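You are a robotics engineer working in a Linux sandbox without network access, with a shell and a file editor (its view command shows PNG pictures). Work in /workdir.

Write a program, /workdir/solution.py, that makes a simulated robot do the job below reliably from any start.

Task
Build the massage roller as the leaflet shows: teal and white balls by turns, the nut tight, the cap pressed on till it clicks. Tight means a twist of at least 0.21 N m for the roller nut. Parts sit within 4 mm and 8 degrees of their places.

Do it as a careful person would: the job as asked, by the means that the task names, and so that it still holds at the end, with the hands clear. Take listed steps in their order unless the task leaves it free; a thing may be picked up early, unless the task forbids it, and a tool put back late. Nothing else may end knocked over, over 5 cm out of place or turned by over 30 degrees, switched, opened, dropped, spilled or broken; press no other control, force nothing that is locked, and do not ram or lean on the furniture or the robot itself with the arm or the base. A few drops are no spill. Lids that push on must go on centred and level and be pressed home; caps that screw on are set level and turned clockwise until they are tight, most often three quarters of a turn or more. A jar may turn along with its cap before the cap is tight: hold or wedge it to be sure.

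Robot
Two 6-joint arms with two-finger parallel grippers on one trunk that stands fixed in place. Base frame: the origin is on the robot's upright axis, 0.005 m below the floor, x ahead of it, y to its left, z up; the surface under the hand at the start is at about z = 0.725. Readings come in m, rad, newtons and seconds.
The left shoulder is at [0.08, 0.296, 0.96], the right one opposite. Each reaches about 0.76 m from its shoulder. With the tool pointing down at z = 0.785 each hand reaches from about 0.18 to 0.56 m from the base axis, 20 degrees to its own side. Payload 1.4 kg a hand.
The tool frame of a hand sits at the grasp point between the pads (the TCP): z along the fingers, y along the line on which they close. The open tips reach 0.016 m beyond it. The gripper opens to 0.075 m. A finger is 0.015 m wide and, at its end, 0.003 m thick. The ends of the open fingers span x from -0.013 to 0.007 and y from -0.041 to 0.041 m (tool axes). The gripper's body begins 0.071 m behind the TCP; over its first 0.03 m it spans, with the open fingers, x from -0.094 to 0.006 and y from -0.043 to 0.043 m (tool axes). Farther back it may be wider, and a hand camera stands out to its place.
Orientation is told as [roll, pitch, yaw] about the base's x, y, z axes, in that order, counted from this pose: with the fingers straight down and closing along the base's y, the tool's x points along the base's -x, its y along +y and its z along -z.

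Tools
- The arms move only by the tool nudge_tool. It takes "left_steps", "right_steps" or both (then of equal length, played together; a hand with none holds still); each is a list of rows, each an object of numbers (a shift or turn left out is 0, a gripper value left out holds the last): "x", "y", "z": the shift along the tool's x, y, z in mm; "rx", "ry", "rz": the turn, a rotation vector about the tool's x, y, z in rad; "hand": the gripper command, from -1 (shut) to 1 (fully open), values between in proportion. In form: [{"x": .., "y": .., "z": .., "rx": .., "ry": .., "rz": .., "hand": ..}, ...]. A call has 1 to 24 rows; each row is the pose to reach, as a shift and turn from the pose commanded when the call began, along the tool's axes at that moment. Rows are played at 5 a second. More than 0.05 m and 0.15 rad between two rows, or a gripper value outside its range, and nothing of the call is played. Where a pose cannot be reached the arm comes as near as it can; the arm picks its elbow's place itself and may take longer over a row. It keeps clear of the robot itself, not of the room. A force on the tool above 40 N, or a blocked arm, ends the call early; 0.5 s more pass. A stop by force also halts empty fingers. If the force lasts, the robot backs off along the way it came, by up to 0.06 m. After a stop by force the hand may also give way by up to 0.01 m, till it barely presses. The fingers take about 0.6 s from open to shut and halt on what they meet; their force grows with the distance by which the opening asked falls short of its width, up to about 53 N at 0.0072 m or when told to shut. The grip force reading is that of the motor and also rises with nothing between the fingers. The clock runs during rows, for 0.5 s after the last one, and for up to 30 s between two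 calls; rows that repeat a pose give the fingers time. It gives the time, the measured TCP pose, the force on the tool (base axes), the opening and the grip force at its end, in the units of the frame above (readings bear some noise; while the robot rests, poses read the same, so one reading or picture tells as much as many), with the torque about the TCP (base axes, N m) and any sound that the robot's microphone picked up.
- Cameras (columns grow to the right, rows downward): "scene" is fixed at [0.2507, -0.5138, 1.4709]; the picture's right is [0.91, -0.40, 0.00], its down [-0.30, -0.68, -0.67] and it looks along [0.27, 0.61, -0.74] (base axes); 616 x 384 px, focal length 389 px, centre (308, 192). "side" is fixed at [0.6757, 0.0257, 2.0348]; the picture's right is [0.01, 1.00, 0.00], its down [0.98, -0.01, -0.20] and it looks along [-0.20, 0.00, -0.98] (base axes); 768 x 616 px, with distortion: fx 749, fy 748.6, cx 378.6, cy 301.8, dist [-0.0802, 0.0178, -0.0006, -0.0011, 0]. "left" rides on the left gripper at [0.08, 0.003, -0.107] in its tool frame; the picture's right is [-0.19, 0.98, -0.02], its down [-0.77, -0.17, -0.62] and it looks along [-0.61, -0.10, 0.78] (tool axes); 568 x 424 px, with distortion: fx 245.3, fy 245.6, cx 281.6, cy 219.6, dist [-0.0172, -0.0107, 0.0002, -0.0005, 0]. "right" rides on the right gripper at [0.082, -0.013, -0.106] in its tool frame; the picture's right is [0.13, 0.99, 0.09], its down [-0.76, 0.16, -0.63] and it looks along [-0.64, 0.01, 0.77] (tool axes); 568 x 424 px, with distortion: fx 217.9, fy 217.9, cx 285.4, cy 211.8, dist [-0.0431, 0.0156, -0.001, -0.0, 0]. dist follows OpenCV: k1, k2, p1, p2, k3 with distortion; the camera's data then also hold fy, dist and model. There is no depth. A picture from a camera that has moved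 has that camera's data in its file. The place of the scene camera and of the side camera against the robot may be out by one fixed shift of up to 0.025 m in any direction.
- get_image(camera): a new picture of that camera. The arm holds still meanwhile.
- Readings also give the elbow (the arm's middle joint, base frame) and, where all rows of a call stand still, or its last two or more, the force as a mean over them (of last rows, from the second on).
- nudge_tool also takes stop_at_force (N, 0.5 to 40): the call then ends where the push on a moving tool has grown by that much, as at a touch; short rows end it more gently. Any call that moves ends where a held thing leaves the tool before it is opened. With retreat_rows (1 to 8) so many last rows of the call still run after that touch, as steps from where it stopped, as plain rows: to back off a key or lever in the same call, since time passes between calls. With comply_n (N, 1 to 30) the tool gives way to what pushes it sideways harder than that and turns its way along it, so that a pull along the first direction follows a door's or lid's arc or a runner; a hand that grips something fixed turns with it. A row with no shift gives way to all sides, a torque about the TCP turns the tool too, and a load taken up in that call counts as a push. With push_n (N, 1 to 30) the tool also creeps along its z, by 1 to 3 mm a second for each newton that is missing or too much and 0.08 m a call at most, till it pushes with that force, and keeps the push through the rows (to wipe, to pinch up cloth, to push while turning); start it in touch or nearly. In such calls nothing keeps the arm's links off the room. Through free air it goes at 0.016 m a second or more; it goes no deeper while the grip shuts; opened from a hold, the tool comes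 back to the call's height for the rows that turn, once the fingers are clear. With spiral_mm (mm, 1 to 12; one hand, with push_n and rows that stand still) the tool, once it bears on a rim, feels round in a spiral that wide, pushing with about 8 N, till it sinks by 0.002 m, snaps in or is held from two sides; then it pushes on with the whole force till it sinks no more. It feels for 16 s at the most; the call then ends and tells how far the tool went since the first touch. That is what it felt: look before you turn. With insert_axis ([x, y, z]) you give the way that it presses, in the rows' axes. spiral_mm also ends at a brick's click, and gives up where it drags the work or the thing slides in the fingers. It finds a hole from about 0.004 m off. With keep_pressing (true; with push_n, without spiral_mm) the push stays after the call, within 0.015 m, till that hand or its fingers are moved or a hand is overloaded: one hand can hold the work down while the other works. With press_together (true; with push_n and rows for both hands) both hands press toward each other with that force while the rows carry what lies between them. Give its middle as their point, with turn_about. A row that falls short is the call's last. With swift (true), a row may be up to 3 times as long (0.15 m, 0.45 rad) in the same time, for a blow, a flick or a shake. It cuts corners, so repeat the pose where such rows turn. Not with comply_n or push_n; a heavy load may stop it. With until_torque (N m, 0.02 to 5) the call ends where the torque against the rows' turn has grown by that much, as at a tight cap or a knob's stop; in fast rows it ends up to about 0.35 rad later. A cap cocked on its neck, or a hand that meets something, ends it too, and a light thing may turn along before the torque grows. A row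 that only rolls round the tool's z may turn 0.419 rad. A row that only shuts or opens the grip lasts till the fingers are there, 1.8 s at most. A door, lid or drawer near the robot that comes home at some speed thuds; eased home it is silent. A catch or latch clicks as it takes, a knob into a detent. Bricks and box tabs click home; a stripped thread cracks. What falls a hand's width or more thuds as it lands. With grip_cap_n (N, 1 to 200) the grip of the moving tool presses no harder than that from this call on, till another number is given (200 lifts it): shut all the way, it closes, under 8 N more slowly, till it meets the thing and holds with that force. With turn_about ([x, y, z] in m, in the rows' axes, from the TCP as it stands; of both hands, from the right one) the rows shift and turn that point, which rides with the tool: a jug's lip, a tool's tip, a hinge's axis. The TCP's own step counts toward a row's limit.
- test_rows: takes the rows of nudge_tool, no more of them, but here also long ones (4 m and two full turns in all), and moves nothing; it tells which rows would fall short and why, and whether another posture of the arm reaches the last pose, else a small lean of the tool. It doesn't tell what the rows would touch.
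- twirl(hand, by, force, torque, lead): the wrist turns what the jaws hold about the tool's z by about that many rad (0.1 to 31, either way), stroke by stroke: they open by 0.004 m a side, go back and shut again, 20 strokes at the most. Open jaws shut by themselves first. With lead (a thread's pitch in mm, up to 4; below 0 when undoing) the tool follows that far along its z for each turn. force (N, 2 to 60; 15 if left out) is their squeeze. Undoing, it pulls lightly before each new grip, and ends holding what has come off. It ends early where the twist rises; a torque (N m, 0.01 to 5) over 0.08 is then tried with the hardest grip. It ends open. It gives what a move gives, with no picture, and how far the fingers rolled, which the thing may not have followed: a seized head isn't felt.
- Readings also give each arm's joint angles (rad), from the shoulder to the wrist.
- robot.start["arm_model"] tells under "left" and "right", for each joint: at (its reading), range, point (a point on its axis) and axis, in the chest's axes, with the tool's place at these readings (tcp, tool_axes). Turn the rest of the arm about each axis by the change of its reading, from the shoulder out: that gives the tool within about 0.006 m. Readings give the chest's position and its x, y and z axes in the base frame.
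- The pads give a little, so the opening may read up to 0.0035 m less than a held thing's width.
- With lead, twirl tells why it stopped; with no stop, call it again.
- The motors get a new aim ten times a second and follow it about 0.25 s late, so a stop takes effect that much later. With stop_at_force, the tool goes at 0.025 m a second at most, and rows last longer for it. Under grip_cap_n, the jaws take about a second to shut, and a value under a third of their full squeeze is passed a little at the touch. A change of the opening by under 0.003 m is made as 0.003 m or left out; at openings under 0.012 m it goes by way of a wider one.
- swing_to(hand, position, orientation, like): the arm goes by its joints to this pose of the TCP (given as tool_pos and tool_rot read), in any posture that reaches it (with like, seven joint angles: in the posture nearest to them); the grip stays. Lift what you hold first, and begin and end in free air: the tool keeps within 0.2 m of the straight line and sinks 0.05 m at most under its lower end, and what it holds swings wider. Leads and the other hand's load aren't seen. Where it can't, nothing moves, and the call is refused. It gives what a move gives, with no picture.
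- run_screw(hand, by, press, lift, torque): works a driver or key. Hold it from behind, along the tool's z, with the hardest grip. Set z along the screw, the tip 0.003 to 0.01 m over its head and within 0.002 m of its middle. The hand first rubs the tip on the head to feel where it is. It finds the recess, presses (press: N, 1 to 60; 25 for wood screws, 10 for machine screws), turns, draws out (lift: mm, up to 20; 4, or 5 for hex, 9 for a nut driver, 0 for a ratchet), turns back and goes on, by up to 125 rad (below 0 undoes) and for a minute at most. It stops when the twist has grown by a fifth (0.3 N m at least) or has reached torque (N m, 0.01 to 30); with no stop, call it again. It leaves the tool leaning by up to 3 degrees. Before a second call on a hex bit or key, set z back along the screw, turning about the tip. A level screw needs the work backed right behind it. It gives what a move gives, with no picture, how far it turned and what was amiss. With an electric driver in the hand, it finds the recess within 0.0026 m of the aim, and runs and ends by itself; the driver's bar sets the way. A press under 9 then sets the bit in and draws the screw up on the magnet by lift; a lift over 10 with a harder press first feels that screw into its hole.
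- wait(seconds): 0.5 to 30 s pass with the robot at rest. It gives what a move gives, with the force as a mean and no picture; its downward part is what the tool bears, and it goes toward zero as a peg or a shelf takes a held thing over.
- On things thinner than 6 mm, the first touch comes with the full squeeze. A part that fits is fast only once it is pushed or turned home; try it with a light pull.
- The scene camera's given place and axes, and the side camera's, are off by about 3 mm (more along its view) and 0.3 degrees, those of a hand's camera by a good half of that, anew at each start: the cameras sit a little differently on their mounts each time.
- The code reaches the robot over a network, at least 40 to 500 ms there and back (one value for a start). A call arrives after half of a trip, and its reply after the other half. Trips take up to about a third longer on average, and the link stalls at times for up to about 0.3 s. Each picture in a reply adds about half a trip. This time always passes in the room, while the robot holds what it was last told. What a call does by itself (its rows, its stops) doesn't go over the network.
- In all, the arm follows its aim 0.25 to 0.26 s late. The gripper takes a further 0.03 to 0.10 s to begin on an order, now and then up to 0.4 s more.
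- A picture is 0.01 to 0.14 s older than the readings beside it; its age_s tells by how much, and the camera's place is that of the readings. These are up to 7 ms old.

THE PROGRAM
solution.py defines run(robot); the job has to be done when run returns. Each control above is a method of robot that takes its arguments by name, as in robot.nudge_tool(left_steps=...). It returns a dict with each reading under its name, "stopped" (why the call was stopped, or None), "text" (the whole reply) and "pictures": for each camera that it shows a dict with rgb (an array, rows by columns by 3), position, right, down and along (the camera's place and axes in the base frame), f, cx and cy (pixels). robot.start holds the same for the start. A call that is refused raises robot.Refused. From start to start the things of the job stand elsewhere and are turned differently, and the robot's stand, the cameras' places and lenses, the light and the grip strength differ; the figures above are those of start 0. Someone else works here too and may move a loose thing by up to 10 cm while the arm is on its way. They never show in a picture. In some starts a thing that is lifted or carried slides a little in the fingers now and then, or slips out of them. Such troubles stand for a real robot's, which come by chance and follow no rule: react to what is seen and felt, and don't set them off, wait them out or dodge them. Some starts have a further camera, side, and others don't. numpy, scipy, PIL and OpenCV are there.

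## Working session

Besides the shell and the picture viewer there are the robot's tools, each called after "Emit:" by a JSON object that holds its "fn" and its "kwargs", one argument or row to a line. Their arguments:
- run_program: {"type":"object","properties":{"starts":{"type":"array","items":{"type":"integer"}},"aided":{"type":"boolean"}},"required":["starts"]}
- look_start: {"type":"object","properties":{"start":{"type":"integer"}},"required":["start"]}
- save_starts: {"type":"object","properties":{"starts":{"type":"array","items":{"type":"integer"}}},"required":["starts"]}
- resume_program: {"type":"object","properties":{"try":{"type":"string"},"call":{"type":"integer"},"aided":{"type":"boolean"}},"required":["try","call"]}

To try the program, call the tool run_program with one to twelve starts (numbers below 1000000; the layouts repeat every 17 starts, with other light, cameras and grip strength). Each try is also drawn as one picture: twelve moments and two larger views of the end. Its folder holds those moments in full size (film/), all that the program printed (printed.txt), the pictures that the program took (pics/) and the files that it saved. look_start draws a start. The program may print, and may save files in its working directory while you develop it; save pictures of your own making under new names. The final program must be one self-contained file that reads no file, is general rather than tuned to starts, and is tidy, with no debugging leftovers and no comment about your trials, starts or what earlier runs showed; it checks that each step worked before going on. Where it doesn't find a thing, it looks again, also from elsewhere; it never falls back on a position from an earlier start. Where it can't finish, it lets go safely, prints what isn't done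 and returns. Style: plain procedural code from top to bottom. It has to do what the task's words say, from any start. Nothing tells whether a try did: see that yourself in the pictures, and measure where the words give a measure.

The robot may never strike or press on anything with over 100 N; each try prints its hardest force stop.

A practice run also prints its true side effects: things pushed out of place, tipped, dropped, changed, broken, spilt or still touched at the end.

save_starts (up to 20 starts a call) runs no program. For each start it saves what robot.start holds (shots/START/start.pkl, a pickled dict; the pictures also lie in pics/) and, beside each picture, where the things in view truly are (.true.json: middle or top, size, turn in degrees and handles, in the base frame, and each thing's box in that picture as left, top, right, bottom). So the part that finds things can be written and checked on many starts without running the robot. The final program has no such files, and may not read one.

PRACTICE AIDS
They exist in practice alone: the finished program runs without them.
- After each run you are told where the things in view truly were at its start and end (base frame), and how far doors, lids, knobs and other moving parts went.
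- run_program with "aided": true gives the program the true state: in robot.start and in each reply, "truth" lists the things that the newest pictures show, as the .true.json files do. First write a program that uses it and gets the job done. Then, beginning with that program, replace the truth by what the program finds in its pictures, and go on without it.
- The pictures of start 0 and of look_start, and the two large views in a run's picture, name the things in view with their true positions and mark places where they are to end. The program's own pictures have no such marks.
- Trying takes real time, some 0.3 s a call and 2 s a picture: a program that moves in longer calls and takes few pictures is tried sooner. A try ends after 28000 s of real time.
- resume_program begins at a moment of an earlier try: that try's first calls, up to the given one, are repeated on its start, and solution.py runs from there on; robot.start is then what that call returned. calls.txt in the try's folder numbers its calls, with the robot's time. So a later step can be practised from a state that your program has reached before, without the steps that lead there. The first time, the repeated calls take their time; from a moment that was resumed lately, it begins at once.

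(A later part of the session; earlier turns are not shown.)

```bash
cd /workdir && cat src/00_head.py src/10_geom.py src/20_kin.py src/30_pictures.py
```

```text
"""Builds the massage roller: four rods, three layers of balls, top disc, washer, nut and cap.

Lengths are in mm and angles in rad. Places are told in the frame of the kit's board: the origin
lies on the board's top under the centre post, x points away from the robot, y to its left, z up.
The cameras are located against the board in every picture; that also calibrates the arms, whose
own readings are some degrees out. One hand fits a part while the other watches from the side.
"""
import itertools

import cv2
import numpy as np
from scipy.spatial import ConvexHull
from scipy.spatial.distance import cdist
from scipy.spatial.transform import Rotation

# ---------------------------------------------------------------- the kit's dimensions

UP = np.array([0.0, 0.0, 1.0])
BOARD_LEVEL = 733.0                 # rough height in the base frame; the cameras find the true one
BOARD = (-165.0, 145.0, 250.0)      # near edge, far edge, half width
MAT = (-235.0, 155.0, 310.0)
MAT_Z, TABLE_Z = -6.8, -8.0
PEGS = np.array([(x, y, 5.8) for y in (-225, -165, -105, 105, 165, 225) for x in (-110, -48, 14.7)
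                 if y < 0 or x < 0])
SOCKETS = np.array([(100.0, y, 23.2) for y in (90, 135, 180, 225)])
FOOT_HALF, FOOT_TOP = 54.2, 10.1    # the square foot of the roller's base
DRUM_RADIUS, DRUM_TOP = 39.3, 28.2  # the round part with the rods' holes
SHOULDER_Z, POST_TOP = 110.4, 166.3
HOLES = 20.7 * np.array([(1, -1, 0), (1, 1, 0), (-1, -1, 0), (-1, 1, 0)])

# Each shape is made of solids round its z axis (radius, from z, to z) and has further rims (x, y, z, radius).
BALL = {"solids": [(14.9, -13.9, 13.4)], "rims": [(0, 0, -13.9, 4.5), (0, 0, 13.4, 4.5)], "sphere": True}
SHAPES = {
    "base": {"solids": [(DRUM_RADIUS, FOOT_TOP, DRUM_TOP), (6.1, DRUM_TOP, SHOULDER_Z), (3.8, SHOULDER_Z, POST_TOP)],
             "rims": [(x, y, DRUM_TOP, 4.4) for x, y, _ in HOLES], "foot": True},
    "rod": {"solids": [(3.9, -53.0, 53.0)], "rims": []},
    "teal ball": BALL,
    "white ball": BALL,
    "disc": {"solids": [(39.3, -14.5, -6.2), (11.8, -6.2, 6.2)],
             "rims": [(x, y, -6.2, 5.6) for x, y, _ in HOLES] + [(0, 0, 6.2, 4.7)]},
    "washer": {"solids": [(10.6, -3.9, 3.9)], "rims": [(0, 0, -3.9, 4.4), (0, 0, 3.9, 4.4)]},
    "nut": {"solids": [(9.0, -10.7, -4.5), (14.7, -4.5, 4.5)], "rims": [(0, 0, -10.7, 4.1), (0, 0, 4.5, 4.1)]},
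    "cap": {"solids": [(8.3, -8.0, 6.1)], "rims": [(0, 0, -8.0, 4.2), (0, 0, 8.4, 5.0)]},
}
# How many there are of each part, and its colour against the board's, with the leeway:
# the logarithms of its brightness, of red over green and of green over blue.
KIT = {
    "disc": (1, (0.6, 0, 0), (0.7, 0.25, 0.25)),
    "teal ball": (6, (0, -1.0, 0.1), (0.7, 0.6, 0.35)),
    "white ball": (6, (0.8, 0, 0.05), (0.55, 0.25, 0.25)),
    "cap": (1, (0, 0.68, 0.85), (0.9, 0.36, 0.7)),
    "washer": (1, (0.2, 0.2, 0.7), (0.9, 0.18, 0.45)),
    "nut": (1, (-0.5, 0, 0), (0.8, 0.25, 0.25)),
    "rod": (4, (0, 0.05, 0.1), (0.9, 0.3, 0.4)),
}
WEIGHTS = {"rod": 0.5, "disc": 1.2}     # N; the other parts are light

# The leaflet's steps. A seat tells the kind of part, its place on the base and the height at which it enters.
STEPS = {"the rods": [{"kind": "rod", "place": hole + 66 * UP, "mouth": DRUM_TOP} for hole in HOLES]}
STEPS.update({f"layer {layer} of the balls": [
    {"kind": "teal ball" if (x * y < 0) == (layer != 2) else "white ball",
     "place": np.array([x, y, 14.8 + 27.3 * layer]), "mouth": 119.0} for x, y, _ in HOLES] for layer in (1, 2, 3)})
STEPS.update({"the " + kind: [{"kind": kind, "place": height * UP, "mouth": POST_TOP}]
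              for kind, height in (("disc", 125.0), ("washer", 135.0), ("nut", 156.8), ("cap", 165.3))})
NUT_DOWN, THREAD_PITCH = 149.7, 1.25    # the nut's height once it is screwed down


# ---------------------------------------------------------------- geometry

FINGERS_DOWN = np.diag([-1.0, 1.0, -1.0])


def vec(*values):
    return np.array(values, float)


def norm(v):
    return np.linalg.norm(v, axis=-1)


def unit(v):
    v = np.asarray(v, float)
    return v / np.maximum(np.linalg.norm(v, axis=-1, keepdims=True), 1e-12)


def rot(v):
    return cv2.Rodrigues(np.asarray(v, float))[0]


def rotvec(R):
    return Rotation.from_matrix(R).as_rotvec()


def pose(R, p):
    T = np.eye(4)
    T[:3, :3], T[:3, 3] = R, p
    return T


def inverse(T):
    return pose(T[:3, :3].T, -T[:3, :3].T @ T[:3, 3])


def apply(T, points):
    return np.asarray(points, float) @ T[:3, :3].T + T[:3, 3]


def shifted(T, shift):
    return pose(T[:3, :3], T[:3, 3] + shift)


def changed(T, change):
    """The pose after a shift and a turn about its own origin (six numbers, outer axes)."""
    return pose(rot(change[3:]) @ T[:3, :3], T[:3, 3] + change[:3])


def difference(A, B):
    """The change that takes pose A to pose B."""
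    return np.r_[B[:3, 3] - A[:3, 3], rotvec(B[:3, :3] @ A[:3, :3].T)]


def from_axes(axes, metres):
    u, _, v = np.linalg.svd(np.array(axes, float).T)
    return pose(u @ v, 1000 * np.array(metres, float))


def wrap(angle, period=2 * np.pi):
    return (angle + period / 2) % period - period / 2


def across(axis):
    """Two unit vectors square to the axis and to each other."""
    a = unit(np.cross(vec(0, 1, 0) if abs(axis[1]) < 0.9 else vec(1, 0, 0), axis))
    return a, np.cross(axis, a)


def circle(centre, axis, radius, count):
    a, b = across(axis)
    t = np.arange(count)[:, None] * 2 * np.pi / count
    return centre + radius * (np.cos(t) * a + np.sin(t) * b)


def slopes(function, x, steps):
    """A function's value and its Jacobian by finite differences."""
    value = function(x)
    return value, np.array([(function(x + d) - value) / d.sum() for d in np.diag(steps)]).T


# ---------------------------------------------------------------- the arms' build

JOINTS = [0, 1, 3, 4, 5, 6]                        # the seven readings include one dummy
RAISED = vec(0, 0, 0, 0, np.pi / 2, 0)             # the readings of an arm that points straight up
# From the shoulder of such an arm: a point on each joint's axis, and last the TCP.
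ARM_POINTS = vec((0, 0, 0), (20, 0, 0), (20, 0, 264), (-40, 0, 509), (-40, 0, 583), (-40, 0, 618), (4, 0, 749.3))
LINK_MASS = vec(1.3, 0.9, 0.45, 0.4, 0.6)          # kg, rough: only shapes the sag model
STIFFNESS = vec(80, 80, 80, 10, 10, 10) * 1000     # N mm per rad
FRICTION = vec((5.5, 1.5, 5, 9, 12, 9), (0, 2.4, 2.3, 8.7, 0, 0)) / 1000    # lag in rad: fixed, and per N m borne


def read_pose(reply, hand):
    R = Rotation.from_euler("xyz", reply[hand + "_tool_rot"]).as_matrix() @ FINGERS_DOWN
    return pose(R, 1000 * np.array(reply[hand + "_tool_pos"]))


def tilted(yaw, pitch):
    """Tool axes with the fingers leaning by pitch toward the heading yaw, closing level."""
    return rot(yaw * UP) @ rot(vec(0, -pitch, 0)) @ FINGERS_DOWN


def chain(arm, q):
    """Tool pose, joint axes and joint points at these joint angles (base frame)."""
    R, axes, points = np.eye(3), [], [arm["shoulder"]]
    for axis, link, angle in zip(arm["axes"], np.diff(ARM_POINTS, axis=0), q - RAISED):
        axes.append(R @ axis)
        R = R @ rot(axis * angle)
        points.append(points[-1] + R @ link)
    return pose(R, points[-1]), np.array(axes), np.array(points[:-1])


def forward(arm, q):
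    return chain(arm, q)[0]


def jacobian(axes, points, spot):
    """How each joint shifts a spot that rides with the tool, and how it turns the tool."""
    return np.vstack([np.cross(axes, spot - points).T, axes.T])


def joints_for(arm, goal, spare):
    """The joint angles, elbow up and not stretched, for a tool pose in the base frame, or None."""
    links = np.diff(ARM_POINTS, axis=0)
    offset, upper, fore, short = norm(links[:4])
    wrist = apply(goal, ARM_POINTS[4] - ARM_POINTS[6]) - arm["shoulder"]
    heading = np.arctan2(wrist[1], wrist[0])
    R = rot(-heading * UP) @ goal[:3, :3]
    lean, bend, roll = np.arctan2(R[0, 2], R[2, 2]) % (2 * np.pi), -np.arcsin(R[1, 2]), np.arctan2(R[1, 0], R[1, 1])
    out, high = np.hypot(*wrist[:2]) - offset - short * np.sin(lean), wrist[2] - short * np.cos(lean)
    cosine = (out ** 2 + high ** 2 - upper ** 2 - fore ** 2) / (2 * upper * fore)
    if abs(cosine) > 0.985 - spare:
        return None
    elbow = np.arccos(cosine)
    lift = np.arctan2(out, high) - np.arctan2(fore * np.sin(elbow), upper + fore * cosine)
    elbow -= np.arctan2(links[2, 0], links[2, 2])
    return RAISED + vec(heading, lift, elbow, lean - lift - elbow, bend, roll) * arm["axes"].sum(1)


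def weight_torques(arm, q):
    """The torque of the arm's own weight about each joint, N m."""
    T, axes, points = chain(arm, q)
    centres = np.vstack([(points[1:-1] + points[2:]) / 2, apply(T, vec(-40, 0, -95))])
    borne = np.triu(np.tile(LINK_MASS, (6, 1)), -1)
    levers = borne @ centres - borne.sum(1)[:, None] * points
    return 0.00981 * (levers[:, 0] * axes[:, 1] - levers[:, 1] * axes[:, 0])


def block(*sections):
    """The corners and face planes of a convex body given by sections (z, x from, x to, y from, y to)."""
    corners = vec(*[(x, y, s[0]) for s in sections for x in s[1:3] for y in s[3:]])
    return corners, np.unique(ConvexHull(corners).equations.round(6), axis=0)


# The hand in tool axes; the finger is the one at +y, with the gripper shut.
FINGER = [block((15.5, -3, 7, 0, 3), (-14, -25, 8, 0, 7.5)),
          block((-14, -25, 8, 0, 7.5), (-55, -55, 9, 0, 23), (-73, -68, 9, 0, 23))]
FINGERTIPS = vec(6, 0, 15.5)
PALM = [block((-64, -10, 9, -37, 37), (-75, -10, 9, -37, 37)),
        block((-71, -95, 7, -44, 44), (-101, -95, 7, -44, 44)),
        block((-101, -78, -10, -34, 34), (-150, -78, -10, -34, 34))]


def hand_corners(gap):
    """The corners of each convex piece of a hand with this opening."""
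    fingers = [(corners + (0, gap / 2, 0)) * (1, side, 1) for corners, _ in FINGER for side in (1, -1)]
    return fingers + [corners for corners, _ in PALM]


# ---------------------------------------------------------------- pictures

LUMA = np.float32([0.3, 0.5, 0.2])
# Brightness and two hues, scaled so that a part's outline stands out more than its shadow's.
TONES = np.float32([1.6 * LUMA, (4, -4, 0), (0, -2.5, 2.5)]).T


def make_view(picture):
    rgb = np.asarray(picture["rgb"], np.float32)
    return {"rgb": rgb, "grey": rgb @ LUMA, "free": np.ones(rgb.shape[:2], np.uint8),
            "f": vec(picture["f"], picture.get("fy", picture["f"])),
            "c": vec(picture["cx"], picture["cy"]) - 0.5,
            "dist": np.array(picture.get("dist", np.zeros(5)), float),
            "read": from_axes([picture[k] for k in ("right", "down", "along")], picture["position"])}


def project(view, points, T=None):
    T = view["T"] if T is None else T
    p = (np.asarray(points, float) - T[:3, 3]) @ T[:3, :3]
    depth = np.maximum(p[..., 2], np.hypot(p[..., 0], p[..., 1]) / 2.6 + 1e-6)
    x, y = p[..., 0] / depth, p[..., 1] / depth
    k1, k2, p1, p2 = view["dist"][:4]
    r = np.minimum(x * x + y * y, 3.2)
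    k = 1 + r * (k1 + r * k2)
    return np.stack([x * k + 2 * p1 * x * y + p2 * (r + 2 * x * x),
                     y * k + p1 * (r + 2 * y * y) + 2 * p2 * x * y], -1) * view["f"] + view["c"]


def rays(view, pixels):
    ideal = ((np.asarray(pixels, float) - view["c"]) / view["f"]).reshape(-1, 1, 2)
    xy = cv2.undistortPoints(ideal, np.eye(3), view["dist"])[:, 0]
    return unit(np.c_[xy, np.ones(len(xy))] @ view["T"][:3, :3].T)


def on_level(view, pixels, z):
    """Where the rays of these pixels reach the height z."""
    eye, d = view["T"][:3, 3], rays(view, pixels)
    return eye + d * ((z - eye[2]) / np.minimum(d[:, 2], -1e-3))[:, None]


def sample(image, pixels):
    flat = np.asarray(pixels, np.float32).reshape(-1, 2)
    grid = np.resize(flat, (len(flat) // 512 + 1, 512, 2))
    values = cv2.remap(image, grid, None, cv2.INTER_LINEAR, borderMode=cv2.BORDER_REPLICATE)
    return values.reshape(-1, *image.shape[2:])[:len(flat)].reshape(pixels.shape[:-1] + image.shape[2:])


def in_sight(view, pixels, margin=4):
    """Which pixels lie in the picture and are not covered by a hand."""
    size = np.array(view["grey"].shape[::-1])
    return ((pixels > margin) & (pixels < size - 1 - margin)).all(-1) & (sample(view["free"], pixels) > 0)


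def profiles(view, pixels, normals, offsets):
    """The colours across an edge, averaged over three pixels along it."""
    line = pixels[:, None] + offsets[None, :, None] * normals[:, None]
    along = (normals[:, ::-1] * [1, -1])[:, None]
    return sum(sample(view["rgb"], line + k * along) for k in (-1, 0, 1)) / 3


def rise(signal):
    """The smoothed slope of profiles; entry i belongs to sample i + 2."""
    return signal[:, 4:] + signal[:, 3:-1] - signal[:, 1:-3] - signal[:, :-4]


def summit(curves, index):
    """The fraction of a step by which each curve's peak lies off index, and whether it is a peak."""
    rows = np.arange(len(curves))
    a, b, c = curves[rows, index - 1], curves[rows, index], curves[rows, index + 1]
    return 0.5 * (a - c) / np.minimum(a - 2 * b + c, -1e-6), (b >= a) & (b >= c)


# ---------------------------------------------------------------- locating a camera against the board

def bright_spots(view):
    """Small bright spots on an even, dark ground (column, row, area): the board's pegs among them."""
    grey = cv2.GaussianBlur(view["grey"], (0, 0), 0.7)
    ground = cv2.medianBlur(np.uint8(grey), 41).astype(np.float32)
    lift = grey - ground
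    peaks = (grey >= cv2.dilate(grey, np.ones((7, 7)))) & (lift > np.maximum(20, 0.25 * ground)) & (ground < 185)
    spots = []
    for y, x in zip(*np.nonzero(peaks & (view["free"] > 0))):
        y0, x0 = max(y - 24, 0), max(x - 24, 0)
        patch = (grey[y0:y + 25, x0:x + 25] - ground[y, x]) / lift[y, x]
        labels = cv2.connectedComponents(np.uint8(patch > 0.3))[1]
        blob = labels == labels[y - y0, x - x0]
        if blob[[0, -1]].any() or blob[:, [0, -1]].any() or patch[blob].max() > 1.0001:
            continue
        ring = cv2.dilate(np.uint8(blob), np.ones((7, 7))) > cv2.dilate(np.uint8(blob), np.ones((3, 3)))
        if patch[ring].std() < 0.16:
            m = cv2.moments(np.clip(patch - 0.5, 0, 0.3) * blob)
            spots.append((x0 + m["m10"] / m["m00"], y0 + m["m01"] / m["m00"], (patch[blob] > 0.5).sum()))
    return np.array(spots).reshape(-1, 3)


def match_pegs(view, spots, reach):
    """The pegs that show as spots of the right size, and those spots."""
    pixels = project(view, PEGS)
    a, b = project(view, PEGS + (4, 0, 0)) - pixels, project(view, PEGS + (0, 4, 0)) - pixels
    area = np.pi * np.abs(a[:, 0] * b[:, 1] - a[:, 1] * b[:, 0])[:, None]
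    spots = np.vstack([spots, (-999, -999, 0)])
    gaps = norm(pixels[:, None] - spots[:, :2]) + 999 * ((spots[:, 2] < 0.5 * area) | (spots[:, 2] > 2 * area + 14))
    found = gaps.min(1) < reach
    return PEGS[found], spots[gaps.argmin(1)[found], :2]


def board_lines(eye):
    """Points on the outlines seen from eye, their directions, and their sort: board, mat or metal."""
    lines = []
    for sort, (near, far, half) in enumerate((BOARD, MAT)):
        corners = np.array([(far, -half, 0), (far, half, 0), (near, half, 0), (near, -half, 0)])
        for a, b in list(zip(corners, np.roll(corners, -1, 0)))[sort:]:
            z = MAT_Z if sort or np.cross(b - a, UP) @ (eye - a) > 0 else 0.0
            points = np.linspace(a, b, int(norm(b - a) / (5, 8)[sort]))[1:-1] + z * UP
            lines.append(np.c_[points, np.tile(unit(b - a), (len(points), 1)), np.full(len(points), sort)])
    for socket in SOCKETS:
        out = circle(0, UP, 1, 16)
        out = out[out @ (socket - eye) > 0]
        lines.append(np.c_[socket + 7.9 * out, np.cross(UP, out), np.full(len(out), 2)])
    lines = np.vstack(lines)
    return lines[:, :3], lines[:, 3:6], lines[:, 6].astype(int)


def board_colour(view):
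    pixels = project(view, np.mgrid[-150:140:12, -240:241:12, 0:1].reshape(3, -1).T)
    pixels = pixels[in_sight(view, pixels)]
    return np.median(sample(view["rgb"], pixels), 0) + 1 if len(pixels) > 9 else np.full(3, 100.0)


def match_lines(view, reach):
    """Outline points with an edge within reach pixels: point, edge pixel, normal and its spread."""
    points, directions, sort = board_lines(view["T"][:3, 3])
    pixels = project(view, points)
    normals = unit(project(view, points + 0.1 * directions) - pixels)[:, ::-1] * [-1, 1]
    offsets = np.arange(-reach - 3, reach + 3.01, 0.5)
    colours = profiles(view, pixels, normals, offsets)
    signal = np.einsum("nsc,nc->ns", colours, np.array([LUMA, (2, -1.3, -0.7), -LUMA])[sort])
    slope, rows = rise(signal), np.arange(len(points))
    index = slope[:, 4:-4].argmax(1) + 4
    fraction, is_peak = summit(slope, index)
    step = signal[rows, index + 8] - signal[rows, index - 4]
    darker = np.minimum(colours[rows, index + 8] @ LUMA, colours[rows, index - 4] @ LUMA) / (view["board"] @ LUMA)
    good = in_sight(view, pixels) & is_peak & (step > 18) & (slope[rows, index] > 0.6 * step)
    good &= np.where(sort == 1, darker > 1.1, (darker > 0.6) & (darker < 1.5))
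    found = pixels + (offsets[index + 2] + 0.5 * fraction)[:, None] * normals
    return points[good], found[good], normals[good], vec(0.4, 0.9, 0.7)[sort[good]]


def track_board(view, spots, guess, reaches):
    """Fits the camera's pose to the board from a guess; returns how much of the board agrees."""
    view["T"], prior = guess, np.diag(np.repeat([1 / 20, 1 / 0.08], 3) ** 2)
    for reach in reaches:
        view["board"] = board_colour(view)
        points, found, normals, spread = match_lines(view, reach)
        pegs, seen = match_pegs(view, spots, 1.5 * reach)
        worth = np.r_[np.ones(len(points)), np.full(2 * len(pegs), 6)]
        points, found = np.vstack([points, pegs, pegs]), np.vstack([found, seen, seen])
        normals = np.vstack([normals, np.repeat(np.eye(2), len(pegs), 0)])
        spread = np.r_[spread, np.full(2 * len(pegs), 0.2)]
        for _ in range(3):
            T = view["T"]
            miss, J = slopes(lambda x: ((project(view, points, changed(T, x)) - found) * normals).sum(1),
                             np.zeros(6), np.repeat([0.01, 1e-4], 3))
            weight = 1 / (spread * (1 + (miss / (0.25 * reach)) ** 2)) ** 2
            view["certainty"] = J.T @ (J * weight[:, None]) + prior
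            view["T"] = changed(T, -np.linalg.solve(view["certainty"], J.T @ (weight * miss) + prior @ difference(guess, T)))
    return worth[np.abs(miss) < 0.7].sum()


def search_board(view):
    """Finds the board knowing only its rough height, by laying the pegs' pattern over the spots."""
    spots = bright_spots(view)
    if len(spots) < 4:
        return 0
    read = view["T"] = view["read"]
    marks = on_level(view, spots[:, :2], BOARD_LEVEL) - read[:3, 3]
    marks = marks[norm(marks) < 750]
    guesses = []
    for yaw, scale in itertools.product(np.arange(-0.36, 0.37, 0.06), np.arange(0.82, 1.19, 0.06)):
        turned = scale * marks @ rot(yaw * UP).T
        eyes = (PEGS[:, None] - turned).reshape(-1, 3)
        gaps = norm(eyes[:, None, None] + turned[None, None] - PEGS[None, :, None]).min(2, initial=99)
        for eye, fit in zip(eyes, np.exp(-(gaps / 9) ** 2).sum(1)):
            guesses.append((fit, pose(rot(yaw * UP) @ read[:3, :3], eye)))
    best, tried = (0, read), []
    for _, guess in sorted(guesses, key=lambda g: -g[0])[:400]:
        if len(tried) < 16 and all(norm(guess[:3, 3] - eye) > 25 for eye in tried):
            tried.append(guess[:3, 3])
            best = max(best, (track_board(view, spots, guess, (8, 8, 8, 5, 3, 2)), view["T"]), key=lambda b: b[0])
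    return track_board(view, spots, best[1], (5, 3, 2))
```

```bash
cd /workdir && cat src/33_shapes.py src/35_find.py
```

```text
# ---------------------------------------------------------------- fitting a shape to pictures

def hides(shape, T, points, eye, margin):
    """Which points the shape, grown by margin, covers as seen from eye."""
    p = apply(inverse(T), points)
    d = apply(inverse(T), eye) - p + 1e-9
    covered = np.zeros(len(p), bool)
    for radius, low, high in shape["solids"]:
        metric = vec(1, 1, shape.get("sphere", 0))
        a, b, c = (d * d) @ metric, (p * d) @ metric, (p * p) @ metric - (radius + margin) ** 2
        root = np.sqrt(np.maximum(b * b - a * c, 0))
        ends = np.sort((vec(low - margin, high + margin) - p[:, 2:]) / d[:, 2:], 1).clip(0, 1)
        covered |= np.maximum((-b - root) / a, ends[:, 0]) < np.minimum((-b + root) / a, ends[:, 1])
    return covered


def edges(shape, T, eye):
    """Points on a shape's rims, holes and outline from eye, with the edges' directions."""
    e = apply(inverse(T), eye)
    rings = [(vec(x, y, z), UP, radius, 16) for x, y, z, radius in shape["rims"]]
    rows = []
    for radius, low, high in shape["solids"]:
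        if shape.get("sphere"):
            share, out = (radius / norm(e)) ** 2, circle(0, unit(e), 1, 48)
            rows.append(np.c_[share * e + np.sqrt(1 - share) * radius * out, np.cross(unit(e), out)])
            continue
        rings += [(z * UP, UP, radius, 64 if radius > 20 else 32 if radius > 7 else 12) for z in (low, high)]
        for side in (-1, 1):
            out = rot(side * np.arccos(radius / max(norm(e[:2]), radius)) * UP) @ unit(e * (1, 1, 0))
            line = radius * out + np.linspace(low, high, 42 if high - low > 45 else 7)[1:-1, None] * UP
            rows.append(np.c_[line, np.tile(side * UP, (len(line), 1))])
    for centre, axis, radius, count in rings:
        out = circle(0, axis, 1, count)
        rows.append(np.c_[centre + radius * out, np.cross(axis, out)])
    for out in circle(0, UP, 1, 4) if shape.get("foot") else []:
        along = np.cross(UP, out)
        line = FOOT_HALF * (out + np.linspace(-0.95, 0.95, 40)[:, None] * along)
        rows.append(np.c_[line + FOOT_TOP * (out @ e < FOOT_HALF) * UP, np.tile(along, (len(line), 1))])
    rows = np.vstack(rows)
    return apply(T, rows[:, :3]), rows[:, 3:] @ T[:3, :3].T


def edge_peaks(view, points, directions, reach):
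    """Pixels and normals of these edge points, and the offsets and strengths of the edges near each."""
    pixels = project(view, points)
    normals = unit(project(view, points + 0.1 * directions) - pixels)[:, ::-1] * [-1, 1]
    offsets = np.arange(-reach - 1.5, reach + 1.51, 0.5)
    colours = profiles(view, pixels, normals, offsets)
    slope = norm(rise(colours @ TONES))
    a, b, c = slope[:, :-2], slope[:, 1:-1], slope[:, 2:]
    contrast = (b / (colours[:, 3:-3] @ LUMA + 60)) ** 2 * (b > a) * (b >= c)
    fraction = np.clip(0.5 * (a - c) / np.minimum(a - 2 * b + c, -1e-6), -0.5, 0.5)
    return pixels, normals, offsets[3:-3] + 0.5 * fraction, contrast / (contrast + 0.08)


def edge_evidence(views, shape, T, freedom, others, width):
    """For each edge point in sight: how far each freedom moves it, and the edges found near it."""
    found = []
    for view in views:
        eye = view["T"][:3, 3]
        points, directions = edges(shape, T, eye)
        seen = in_sight(view, project(view, points)) & ~hides(shape, T, points, eye, -0.2)
        for other in others:
            if seen.any() and norm(np.cross(other["T"][:3, 3] - eye, unit(T[:3, 3] - eye))) < 170:
                seen &= ~hides(SHAPES[other["kind"]], other["T"], points, eye, 0.4)
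        if seen.sum() > 3:
            points, directions = points[seen], directions[seen]
            pixels, normals, offsets, strengths = edge_peaks(view, points, directions, width)
            ray = unit(T[:3, 3] - eye)      # a shape's apparent size is too rough a guide to its distance
            sideways = freedom[:, None, :3] @ (np.eye(3) - np.outer(ray, ray) * (not shape.get("foot")))
            moved = points + 1e-3 * (sideways + np.cross(freedom[:, None, 3:], points - T[:3, 3]))
            found.append((1e3 * ((project(view, moved) - pixels) * normals).sum(2).T, offsets, strengths))
    return [np.vstack(column) for column in zip(*found)]


def fit_shape(views, shape, guess, freedom, others=()):
    """Fits a shape to the edges in the pictures. Each row of freedom is a likely change of its pose.

    Returns the pose and the share of its edges that the pictures confirm.
    """
    found = edge_evidence(views, shape, guess, freedom, others, 14)
    if not found:
        return guess, 0.0
    J, offsets, strengths = found
    rows, x, random = np.arange(len(J))[:, None], np.zeros(len(freedom)), np.random.default_rng(0)
    padded = np.pad(strengths, ((0, 0), (6, 6)))
    worth = np.max([np.roll(padded, k, 1) * (1 - (k / 5) ** 2) for k in range(-4, 5)], 0)
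    for scale in (1.4, 0.7, 0.25):
        trials = np.vstack([x, x + scale * random.normal(size=(250 * len(x), len(x)))])
        index = np.clip(2 * J @ trials.T + worth.shape[1] / 2, 0, worth.shape[1] - 1).astype(int)
        x = trials[(worth[rows, index].mean(0) - 0.006 * (trials ** 2).sum(1)).argmax()]
    for blur in (1.2, 0.7):
        found = edge_evidence(views, shape, changed(guess, x @ freedom), freedom, others, 3)
        if not found:
            return guess, 0.0
        J, offsets, strengths = found
        offsets, rows = offsets + (J @ x)[:, None], np.arange(len(J))
        for _ in range(4):
            weights = strengths * np.exp(-0.5 * ((offsets - (J @ x)[:, None]) / blur) ** 2)
            best = weights.argmax(1)
            weight = weights[rows, best]
            certainty = J.T @ (J * weight[:, None]) + np.eye(len(x))
            x = np.linalg.solve(certainty, J.T @ (weight * offsets[rows, best]))
    return changed(guess, x @ freedom), weight.sum() / (len(J) + 4)


def shifts(x, y, z):
    return np.diag(vec(x, y, z, 0, 0, 0))[:3]


def turn(axis, angle):
    return np.r_[0, 0, 0, angle * np.asarray(axis)][None]


def tilts(angle):
    return np.vstack([turn((1, 0, 0), angle), turn((0, 1, 0), angle)])


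def beads(shape):
    """Spheres (x, y, z, radius) that line a shape's sides and top."""
    if shape.get("sphere"):
        return vec((0, 0, 0, 15.2))
    rows = []
    for radius, low, high in shape["solids"]:
        size = min(radius if radius < 9 else 4.5, max((high - low) / 2, 2.5))
        rings = [(z, radius - size) for z in np.linspace(high - size, low + size, max(int((high - low) / size), 1))]
        for z, ring in rings + [(high - size, ring) for ring in np.arange(radius - 2.4 * size, 0, -1.4 * size)]:
            rows += [(*p, size) for p in circle(z * UP, UP, ring, int(5 * ring / size) + 1)]
    return np.unique(np.round(rows, 1), axis=0)


BEADS = {kind: beads(shape) for kind, shape in SHAPES.items()}


def beads_at(kind, T):
    return np.c_[apply(T, BEADS[kind][:, :3]), BEADS[kind][:, 3]]


def spacing(a, b):
    """The least gap between two sets of spheres."""
    return (cdist(a[:, :3], b[:, :3]) - a[:, 3:] - b[:, 3]).min(initial=999)


# ---------------------------------------------------------------- finding the loose parts

MAP_STEP = 1.25
MAP = np.mgrid[-275:180:MAP_STEP, -365:365:MAP_STEP, 0:1].squeeze().transpose(1, 2, 0)
MAP_LEVELS = (-4, 0, 4, 6, 8, 13, 15.5, 19, 27)
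SPHERE = {"solids": [(14.9, -16, 16)], "rims": [], "sphere": True}


def ground_level(p):
    on_board = (p[..., 0] > BOARD[0]) & (p[..., 0] < BOARD[1]) & (np.abs(p[..., 1]) < BOARD[2])
    return np.where(on_board, 0.0, TABLE_Z)


def edge_image(view, pixels):
    """The edges in a resampled picture, as complex numbers of twice their angle, and where it is valid."""
    pixels = np.ascontiguousarray(pixels, np.float32)
    image = cv2.remap(view["rgb"] @ TONES, pixels, None, cv2.INTER_LINEAR)
    free = cv2.erode(cv2.remap(view["free"], pixels, None, cv2.INTER_NEAREST), np.ones((5, 5)))
    slope = (cv2.Sobel(image, -1, 0, 1) + 1j * cv2.Sobel(image, -1, 1, 0)) ** 2 @ np.ones(3, np.float32)
    return free * slope / (np.abs(slope) + 0.24 * (image[..., 0] + 96) ** 2), free


def edge_map(views, z):
    """The edges that the pictures agree on at height z, as seen from above."""
    total, weights = 0, 0.05
    coarse = cv2.resize(MAP, None, fx=0.25, fy=0.25, interpolation=cv2.INTER_AREA) + z * UP
    for view in views:
        away = view["T"][:3, 3] - coarse
        detail = (view["f"][0] * away[..., 2] / norm(away) ** 2).clip(0, 0.8) ** 2
        layers = cv2.resize(np.float32(np.dstack([project(view, coarse), detail])), MAP.shape[1::-1])
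        found, free = edge_image(view, layers[..., :2])
        total, weights = total + layers[..., 2] * found, weights + layers[..., 2] * free
    return total / weights


def shape_map(layers, shape, T):
    """How well the shape, with the axes and height of T, fits the layered edge maps at each place."""
    eye = vec(0.01, 0, 9000)
    points, directions = edges(shape, T, eye)
    seen = ~hides(shape, T, points, eye, -0.2) & ~hides(shape, T, points + 3 * UP, eye, 0.1)
    seen &= np.abs(directions[:, 2]) < 0.5
    points, angles = points[seen], -(directions[seen, 0] + 1j * directions[seen, 1]) ** 2
    half = int(np.abs(points[:, :2]).max() / MAP_STEP) + 3
    x, y = np.exp(-0.5 * (np.arange(-half, half + 1)[:, None] * MAP_STEP - points.T[:2, None]) ** 2)
    levels = np.abs(points[:, 2:] - list(layers)).argmin(1)
    score = 0
    for k, layer in enumerate(layers.values()):
        if (levels == k).any():
            kernel = (x * angles * (levels == k)) @ y.T / (x.sum(0) @ y.sum(0))
            score += cv2.filter2D(layer.real, -1, kernel.real) + cv2.filter2D(layer.imag, -1, kernel.imag)
    return score


def standing_rod_map(views):
    """How well two upright edges, a rod's width apart, rise from each place."""
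    total, count = 0, 30
    lean, heading = np.mgrid[0:1.6:0.008, -np.pi:np.pi:0.004]
    sphere = np.dstack([np.sin(lean) * np.cos(heading), np.sin(lean) * np.sin(heading), -np.cos(lean)])
    for view in views:
        eye = view["T"][:3, 3]
        found, free = edge_image(view, project(view, eye + 100 * sphere))
        sums = np.float32(np.dstack([-found.real.clip(None, 0.2), free]) * (lean > 0.3)[..., None]).cumsum(0)
        away = MAP - eye
        far, toward = norm(away[..., :2]) + 1, np.arctan2(away[..., 1], away[..., 0]) + np.pi
        left, right = (np.subtract(*[cv2.remap(
            sums, np.float32((toward + side / far) / 0.004), np.float32(np.arctan2(far, eye[2] - z) / 0.008),
            cv2.INTER_LINEAR, borderMode=cv2.BORDER_REPLICATE) for z in (100, 5)]) for side in (-3.8, 3.8))
        total, count = total + np.minimum(left, right)[..., 0], count + left[..., 1]
    return total / count


def peaks(score, least, count):
    """The best places of a map, with their scores."""
    best = (score >= cv2.dilate(score, np.ones((11, 11)))) & (score > least)
    order = np.argsort(-score[best])[:count]
    return list(zip(score[best][order], MAP[best][order]))


def resting_pose(kind, R):
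    """The pose of a part with these axes that rests on the ground at the origin."""
    depth = -edges(SHAPES[kind], pose(R, 0), vec(9000, 3000, 0))[0][:, 2].min()
    return pose(R, (13.9 if "ball" in kind else depth) * UP)


def lying(yaw):
    return rot(yaw * UP) @ rot(vec(0, np.pi / 2, 0))


def likely_poses(layers, kind):
    """Poses at which parts of this kind may rest, standing rods apart."""
    ways = {"base": [rot(yaw * UP) for yaw in np.arange(0, np.pi / 2, 0.04)],
            "disc": [rot(yaw * UP) for yaw in np.arange(0, np.pi / 2, 0.1)],
            "rod": [lying(yaw) for yaw in np.arange(0, np.pi, 0.04)],
            "cap": [np.eye(3), FINGERS_DOWN] + [lying(yaw) for yaw in np.arange(0, 2 * np.pi, 0.4)],
            "nut": [np.eye(3), FINGERS_DOWN]}.get(kind, [np.eye(3)])
    found = []
    for R, level in itertools.product(ways, (0.0, TABLE_Z)):
        T = shifted(resting_pose(kind, R), level * UP)
        score = shape_map(layers, SHAPES[kind], T) * (ground_level(MAP) == level)
        found += [(fit, shifted(T, p)) for fit, p in peaks(score, 0.1, 30)]
    poses = []
    for _, T in sorted(found, key=lambda f: -f[0]):
        if len(poses) < 60 and sum(norm(T[:3, 3] - other[:3, 3]) < 20 for other in poses) < min(len(ways), 3):
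            if kind != "rod" or not on_outline(T):
                poses.append(T)
    return poses


def on_outline(T):
    """Whether a lying rod at this pose would run along an edge of the board, the mat or the foot."""
    ends = apply(T, [-45 * UP, 45 * UP])
    lines = [BOARD[:2] + MAT[:2] + (-FOOT_HALF, FOOT_HALF), np.outer((-1, 1), (BOARD[2], MAT[2], FOOT_HALF)).ravel()]
    return any((np.abs(ends[:, k, None] - lines[k]) < 5.5).all(0).any() for k in (0, 1))


def tint(views, T, kind):
    """A part's colour in the pictures against the board's: brightness, red over green, green over blue."""
    radius, _, top = max(SHAPES[kind]["solids"])
    points = apply(T, circle(0 * UP if kind not in ("disc", "washer", "nut") else top * UP, UP, 0.65 * radius, 12))
    colours = [np.ones((1, 3))]
    for view in views:
        pixels = project(view, points)
        colours.append(sample(view["rgb"], pixels)[in_sight(view, pixels)] / view["board"])
    logs = np.log(np.vstack(colours) + 0.05)
    return np.median(np.c_[logs @ LUMA, -np.diff(logs)], 0)


def bore_of_ball(views, centre):
    """The direction of a ball's bore, from where its surface is darkest against the ring round it."""
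    z = np.linspace(0, 1, 1500)[:, None]
    axes = np.sqrt(1 - z ** 2) * np.cos(np.arange(1500)[:, None] * 2.39996 - (0, np.pi / 2, 0)) * (1, 1, 0) + z * UP
    a = unit(np.cross(axes, vec(0.1, 1, -0.01)))
    ring = np.array([np.cos(t) * a + np.sin(t) * np.cross(axes, a) for t in np.arange(8) * np.pi / 4])
    total, weights = 0, 1.0
    for view, end in itertools.product(views, (1, -1)):
        inner, outer = (project(view, centre + end * height * axes + radius * ring)
                        for radius, height in ((3.6, 13.7), (7.6, 13.0)))
        toward = view["T"][:3, 3] - centre
        weight = (end * axes @ unit(toward) - 0.35).clip(0, 0.3) * in_sight(view, outer).all(0) * 600 / norm(toward)
        contrast = np.log((sample(view["grey"], outer) + 10) / (sample(view["grey"], inner) + 10))
        total, weights = total + weight * np.tanh(contrast / 0.4).mean(0), weights + weight
    score = total / weights
    return axes[score.argmax()]


def hollowness(views, T, end):
    """How much darker the middle of a cap's end is than its rim; a middling value if no picture shows that end."""
    total, weights = 0.02, 0.1
    for view in views:
        inner, outer = (project(view, apply(T, circle(8 * end * UP, UP, radius, 12))) for radius in (2, 6))
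        weight = max(end * T[:3, 2] @ unit(view["T"][:3, 3] - T[:3, 3]) - 0.3, 0) * in_sight(view, outer).all()
        total += weight * np.log((sample(view["grey"], outer).mean() + 10) / (sample(view["grey"], inner).mean() + 10))
        weights += weight
    return total / weights


def with_axis(T, axis):
    """The pose turned the shortest way till its z lies along axis."""
    return changed(T, np.r_[0, 0, 0, unit(np.cross(T[:3, 2], axis) + 1e-9) * np.arccos(np.clip(T[:3, 2] @ axis, -1, 1))])


def nearest_views(views, point, count):
    views = [view for view in views if in_sight(view, project(view, point[None]))[0]]
    return sorted(views, key=lambda view: norm(view["T"][:3, 3] - point) / view["f"][0])[:count]


def has_colour(views, kind, T):
    _, colour, leeway = KIT[kind]
    return (np.abs(tint(views, T, kind) - colour) < leeway).all()


def examine(views, kind, guess, others):
    """The loose part of this kind near the guess, with how well the pictures bear it out."""
    views = nearest_views(views, guess[:3, 3], 8)
    if not views or not has_colour(views, kind, guess):
        return {"kind": kind, "T": guess, "support": 0.0}
    freedom = np.vstack([shifts(1.5, 1.5, 0.5), turn(UP, 0.03)])
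    if kind == "disc":
        freedom = np.vstack([shifts(2, 2, 2), turn(UP, 0.05), tilts(0.07)])
    if "ball" in kind:
        guess = fit_shape(views, SPHERE, guess, shifts(2, 2, 1), others)[0]
        bore = bore_of_ball(views, guess[:3, 3])
        guess = with_axis(guess, UP if bore[2] > np.cos(0.25) else bore)
    T, support = fit_shape(views, SHAPES[kind], guess, freedom, others)
    if kind == "cap" and hollowness(views, T, 1) > hollowness(views, T, -1):
        support = 0.0
    return {"kind": kind, "T": T, "support": support}


def overlaps(part, others):
    own = beads_at(part["kind"], part["T"])
    return any(spacing(own, beads_at(other["kind"], other["T"])) < -3 for other in others
               if norm(other["T"][:3, 3] - part["T"][:3, 3]) < 170)


def moved_along(fitted, T):
    """The fitted parts as they stand with the first of them, the base, at T."""
    return [dict(part, T=T @ np.linalg.solve(fitted[0]["T"], part["T"])) for part in fitted]


def find_base(cell, views, guesses=()):
    """Notes where the base, which stands loose on the board, is now; False if the pictures don't show it."""
    fitted, fits = cell["fitted"], []
    views = nearest_views(views, fitted[0]["T"][:3, 3], 6) if len(views) > 6 else views
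    for guess in [fitted[0]["T"], *guesses]:
        twist = difference(fitted[0]["T"], guess)[5]
        guess = changed(guess, turn(UP, wrap(twist, np.pi / 2) - twist)[0])
        fits.append(fit_shape(views, SHAPES["base"], guess, np.vstack([shifts(2, 2, 0)[:2], turn(UP, 0.04)]),
                              moved_along(fitted, guess)[1:] + held_parts(cell)))
    T, support = max(fits, key=lambda fit: fit[1])
    note('  base', support, T[:2, 3], round(1e3 * rotvec(T[:3, :3])[2]))
    if support > 0.3:
        cell["fitted"] = moved_along(fitted, T)
    return support > 0.3


def find_parts(views, layers, fitted):
    """The loose parts that the pictures show, as many of each kind as are not yet fitted."""
    parts = list(fitted)
    for kind, standing in [(kind, kind == "rod") for kind in KIT] + [("rod", False)]:
        wanted = len(parts) + KIT[kind][0] - sum(part["kind"] == kind for part in parts)
        if len(parts) == wanted:
            continue
        if standing:
            guesses = [pose(np.eye(3), p + (ground_level(p) + 53) * UP) for _, p in peaks(standing_rod_map(views), 0.1, 12)]
        else:
            guesses = likely_poses(layers, kind)
        found = [examine(views, kind, T, parts) for T in guesses if not overlaps({"kind": kind, "T": T}, parts)]
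        for part in sorted(found, key=lambda part: -part["support"] - 0.05 * part["T"][2, 2]):
            if len(parts) < wanted and part["support"] > (0.2 if "ball" in kind else 0.33) and not overlaps(part, parts):
                parts.append(part)
    return parts[len(fitted):]
```

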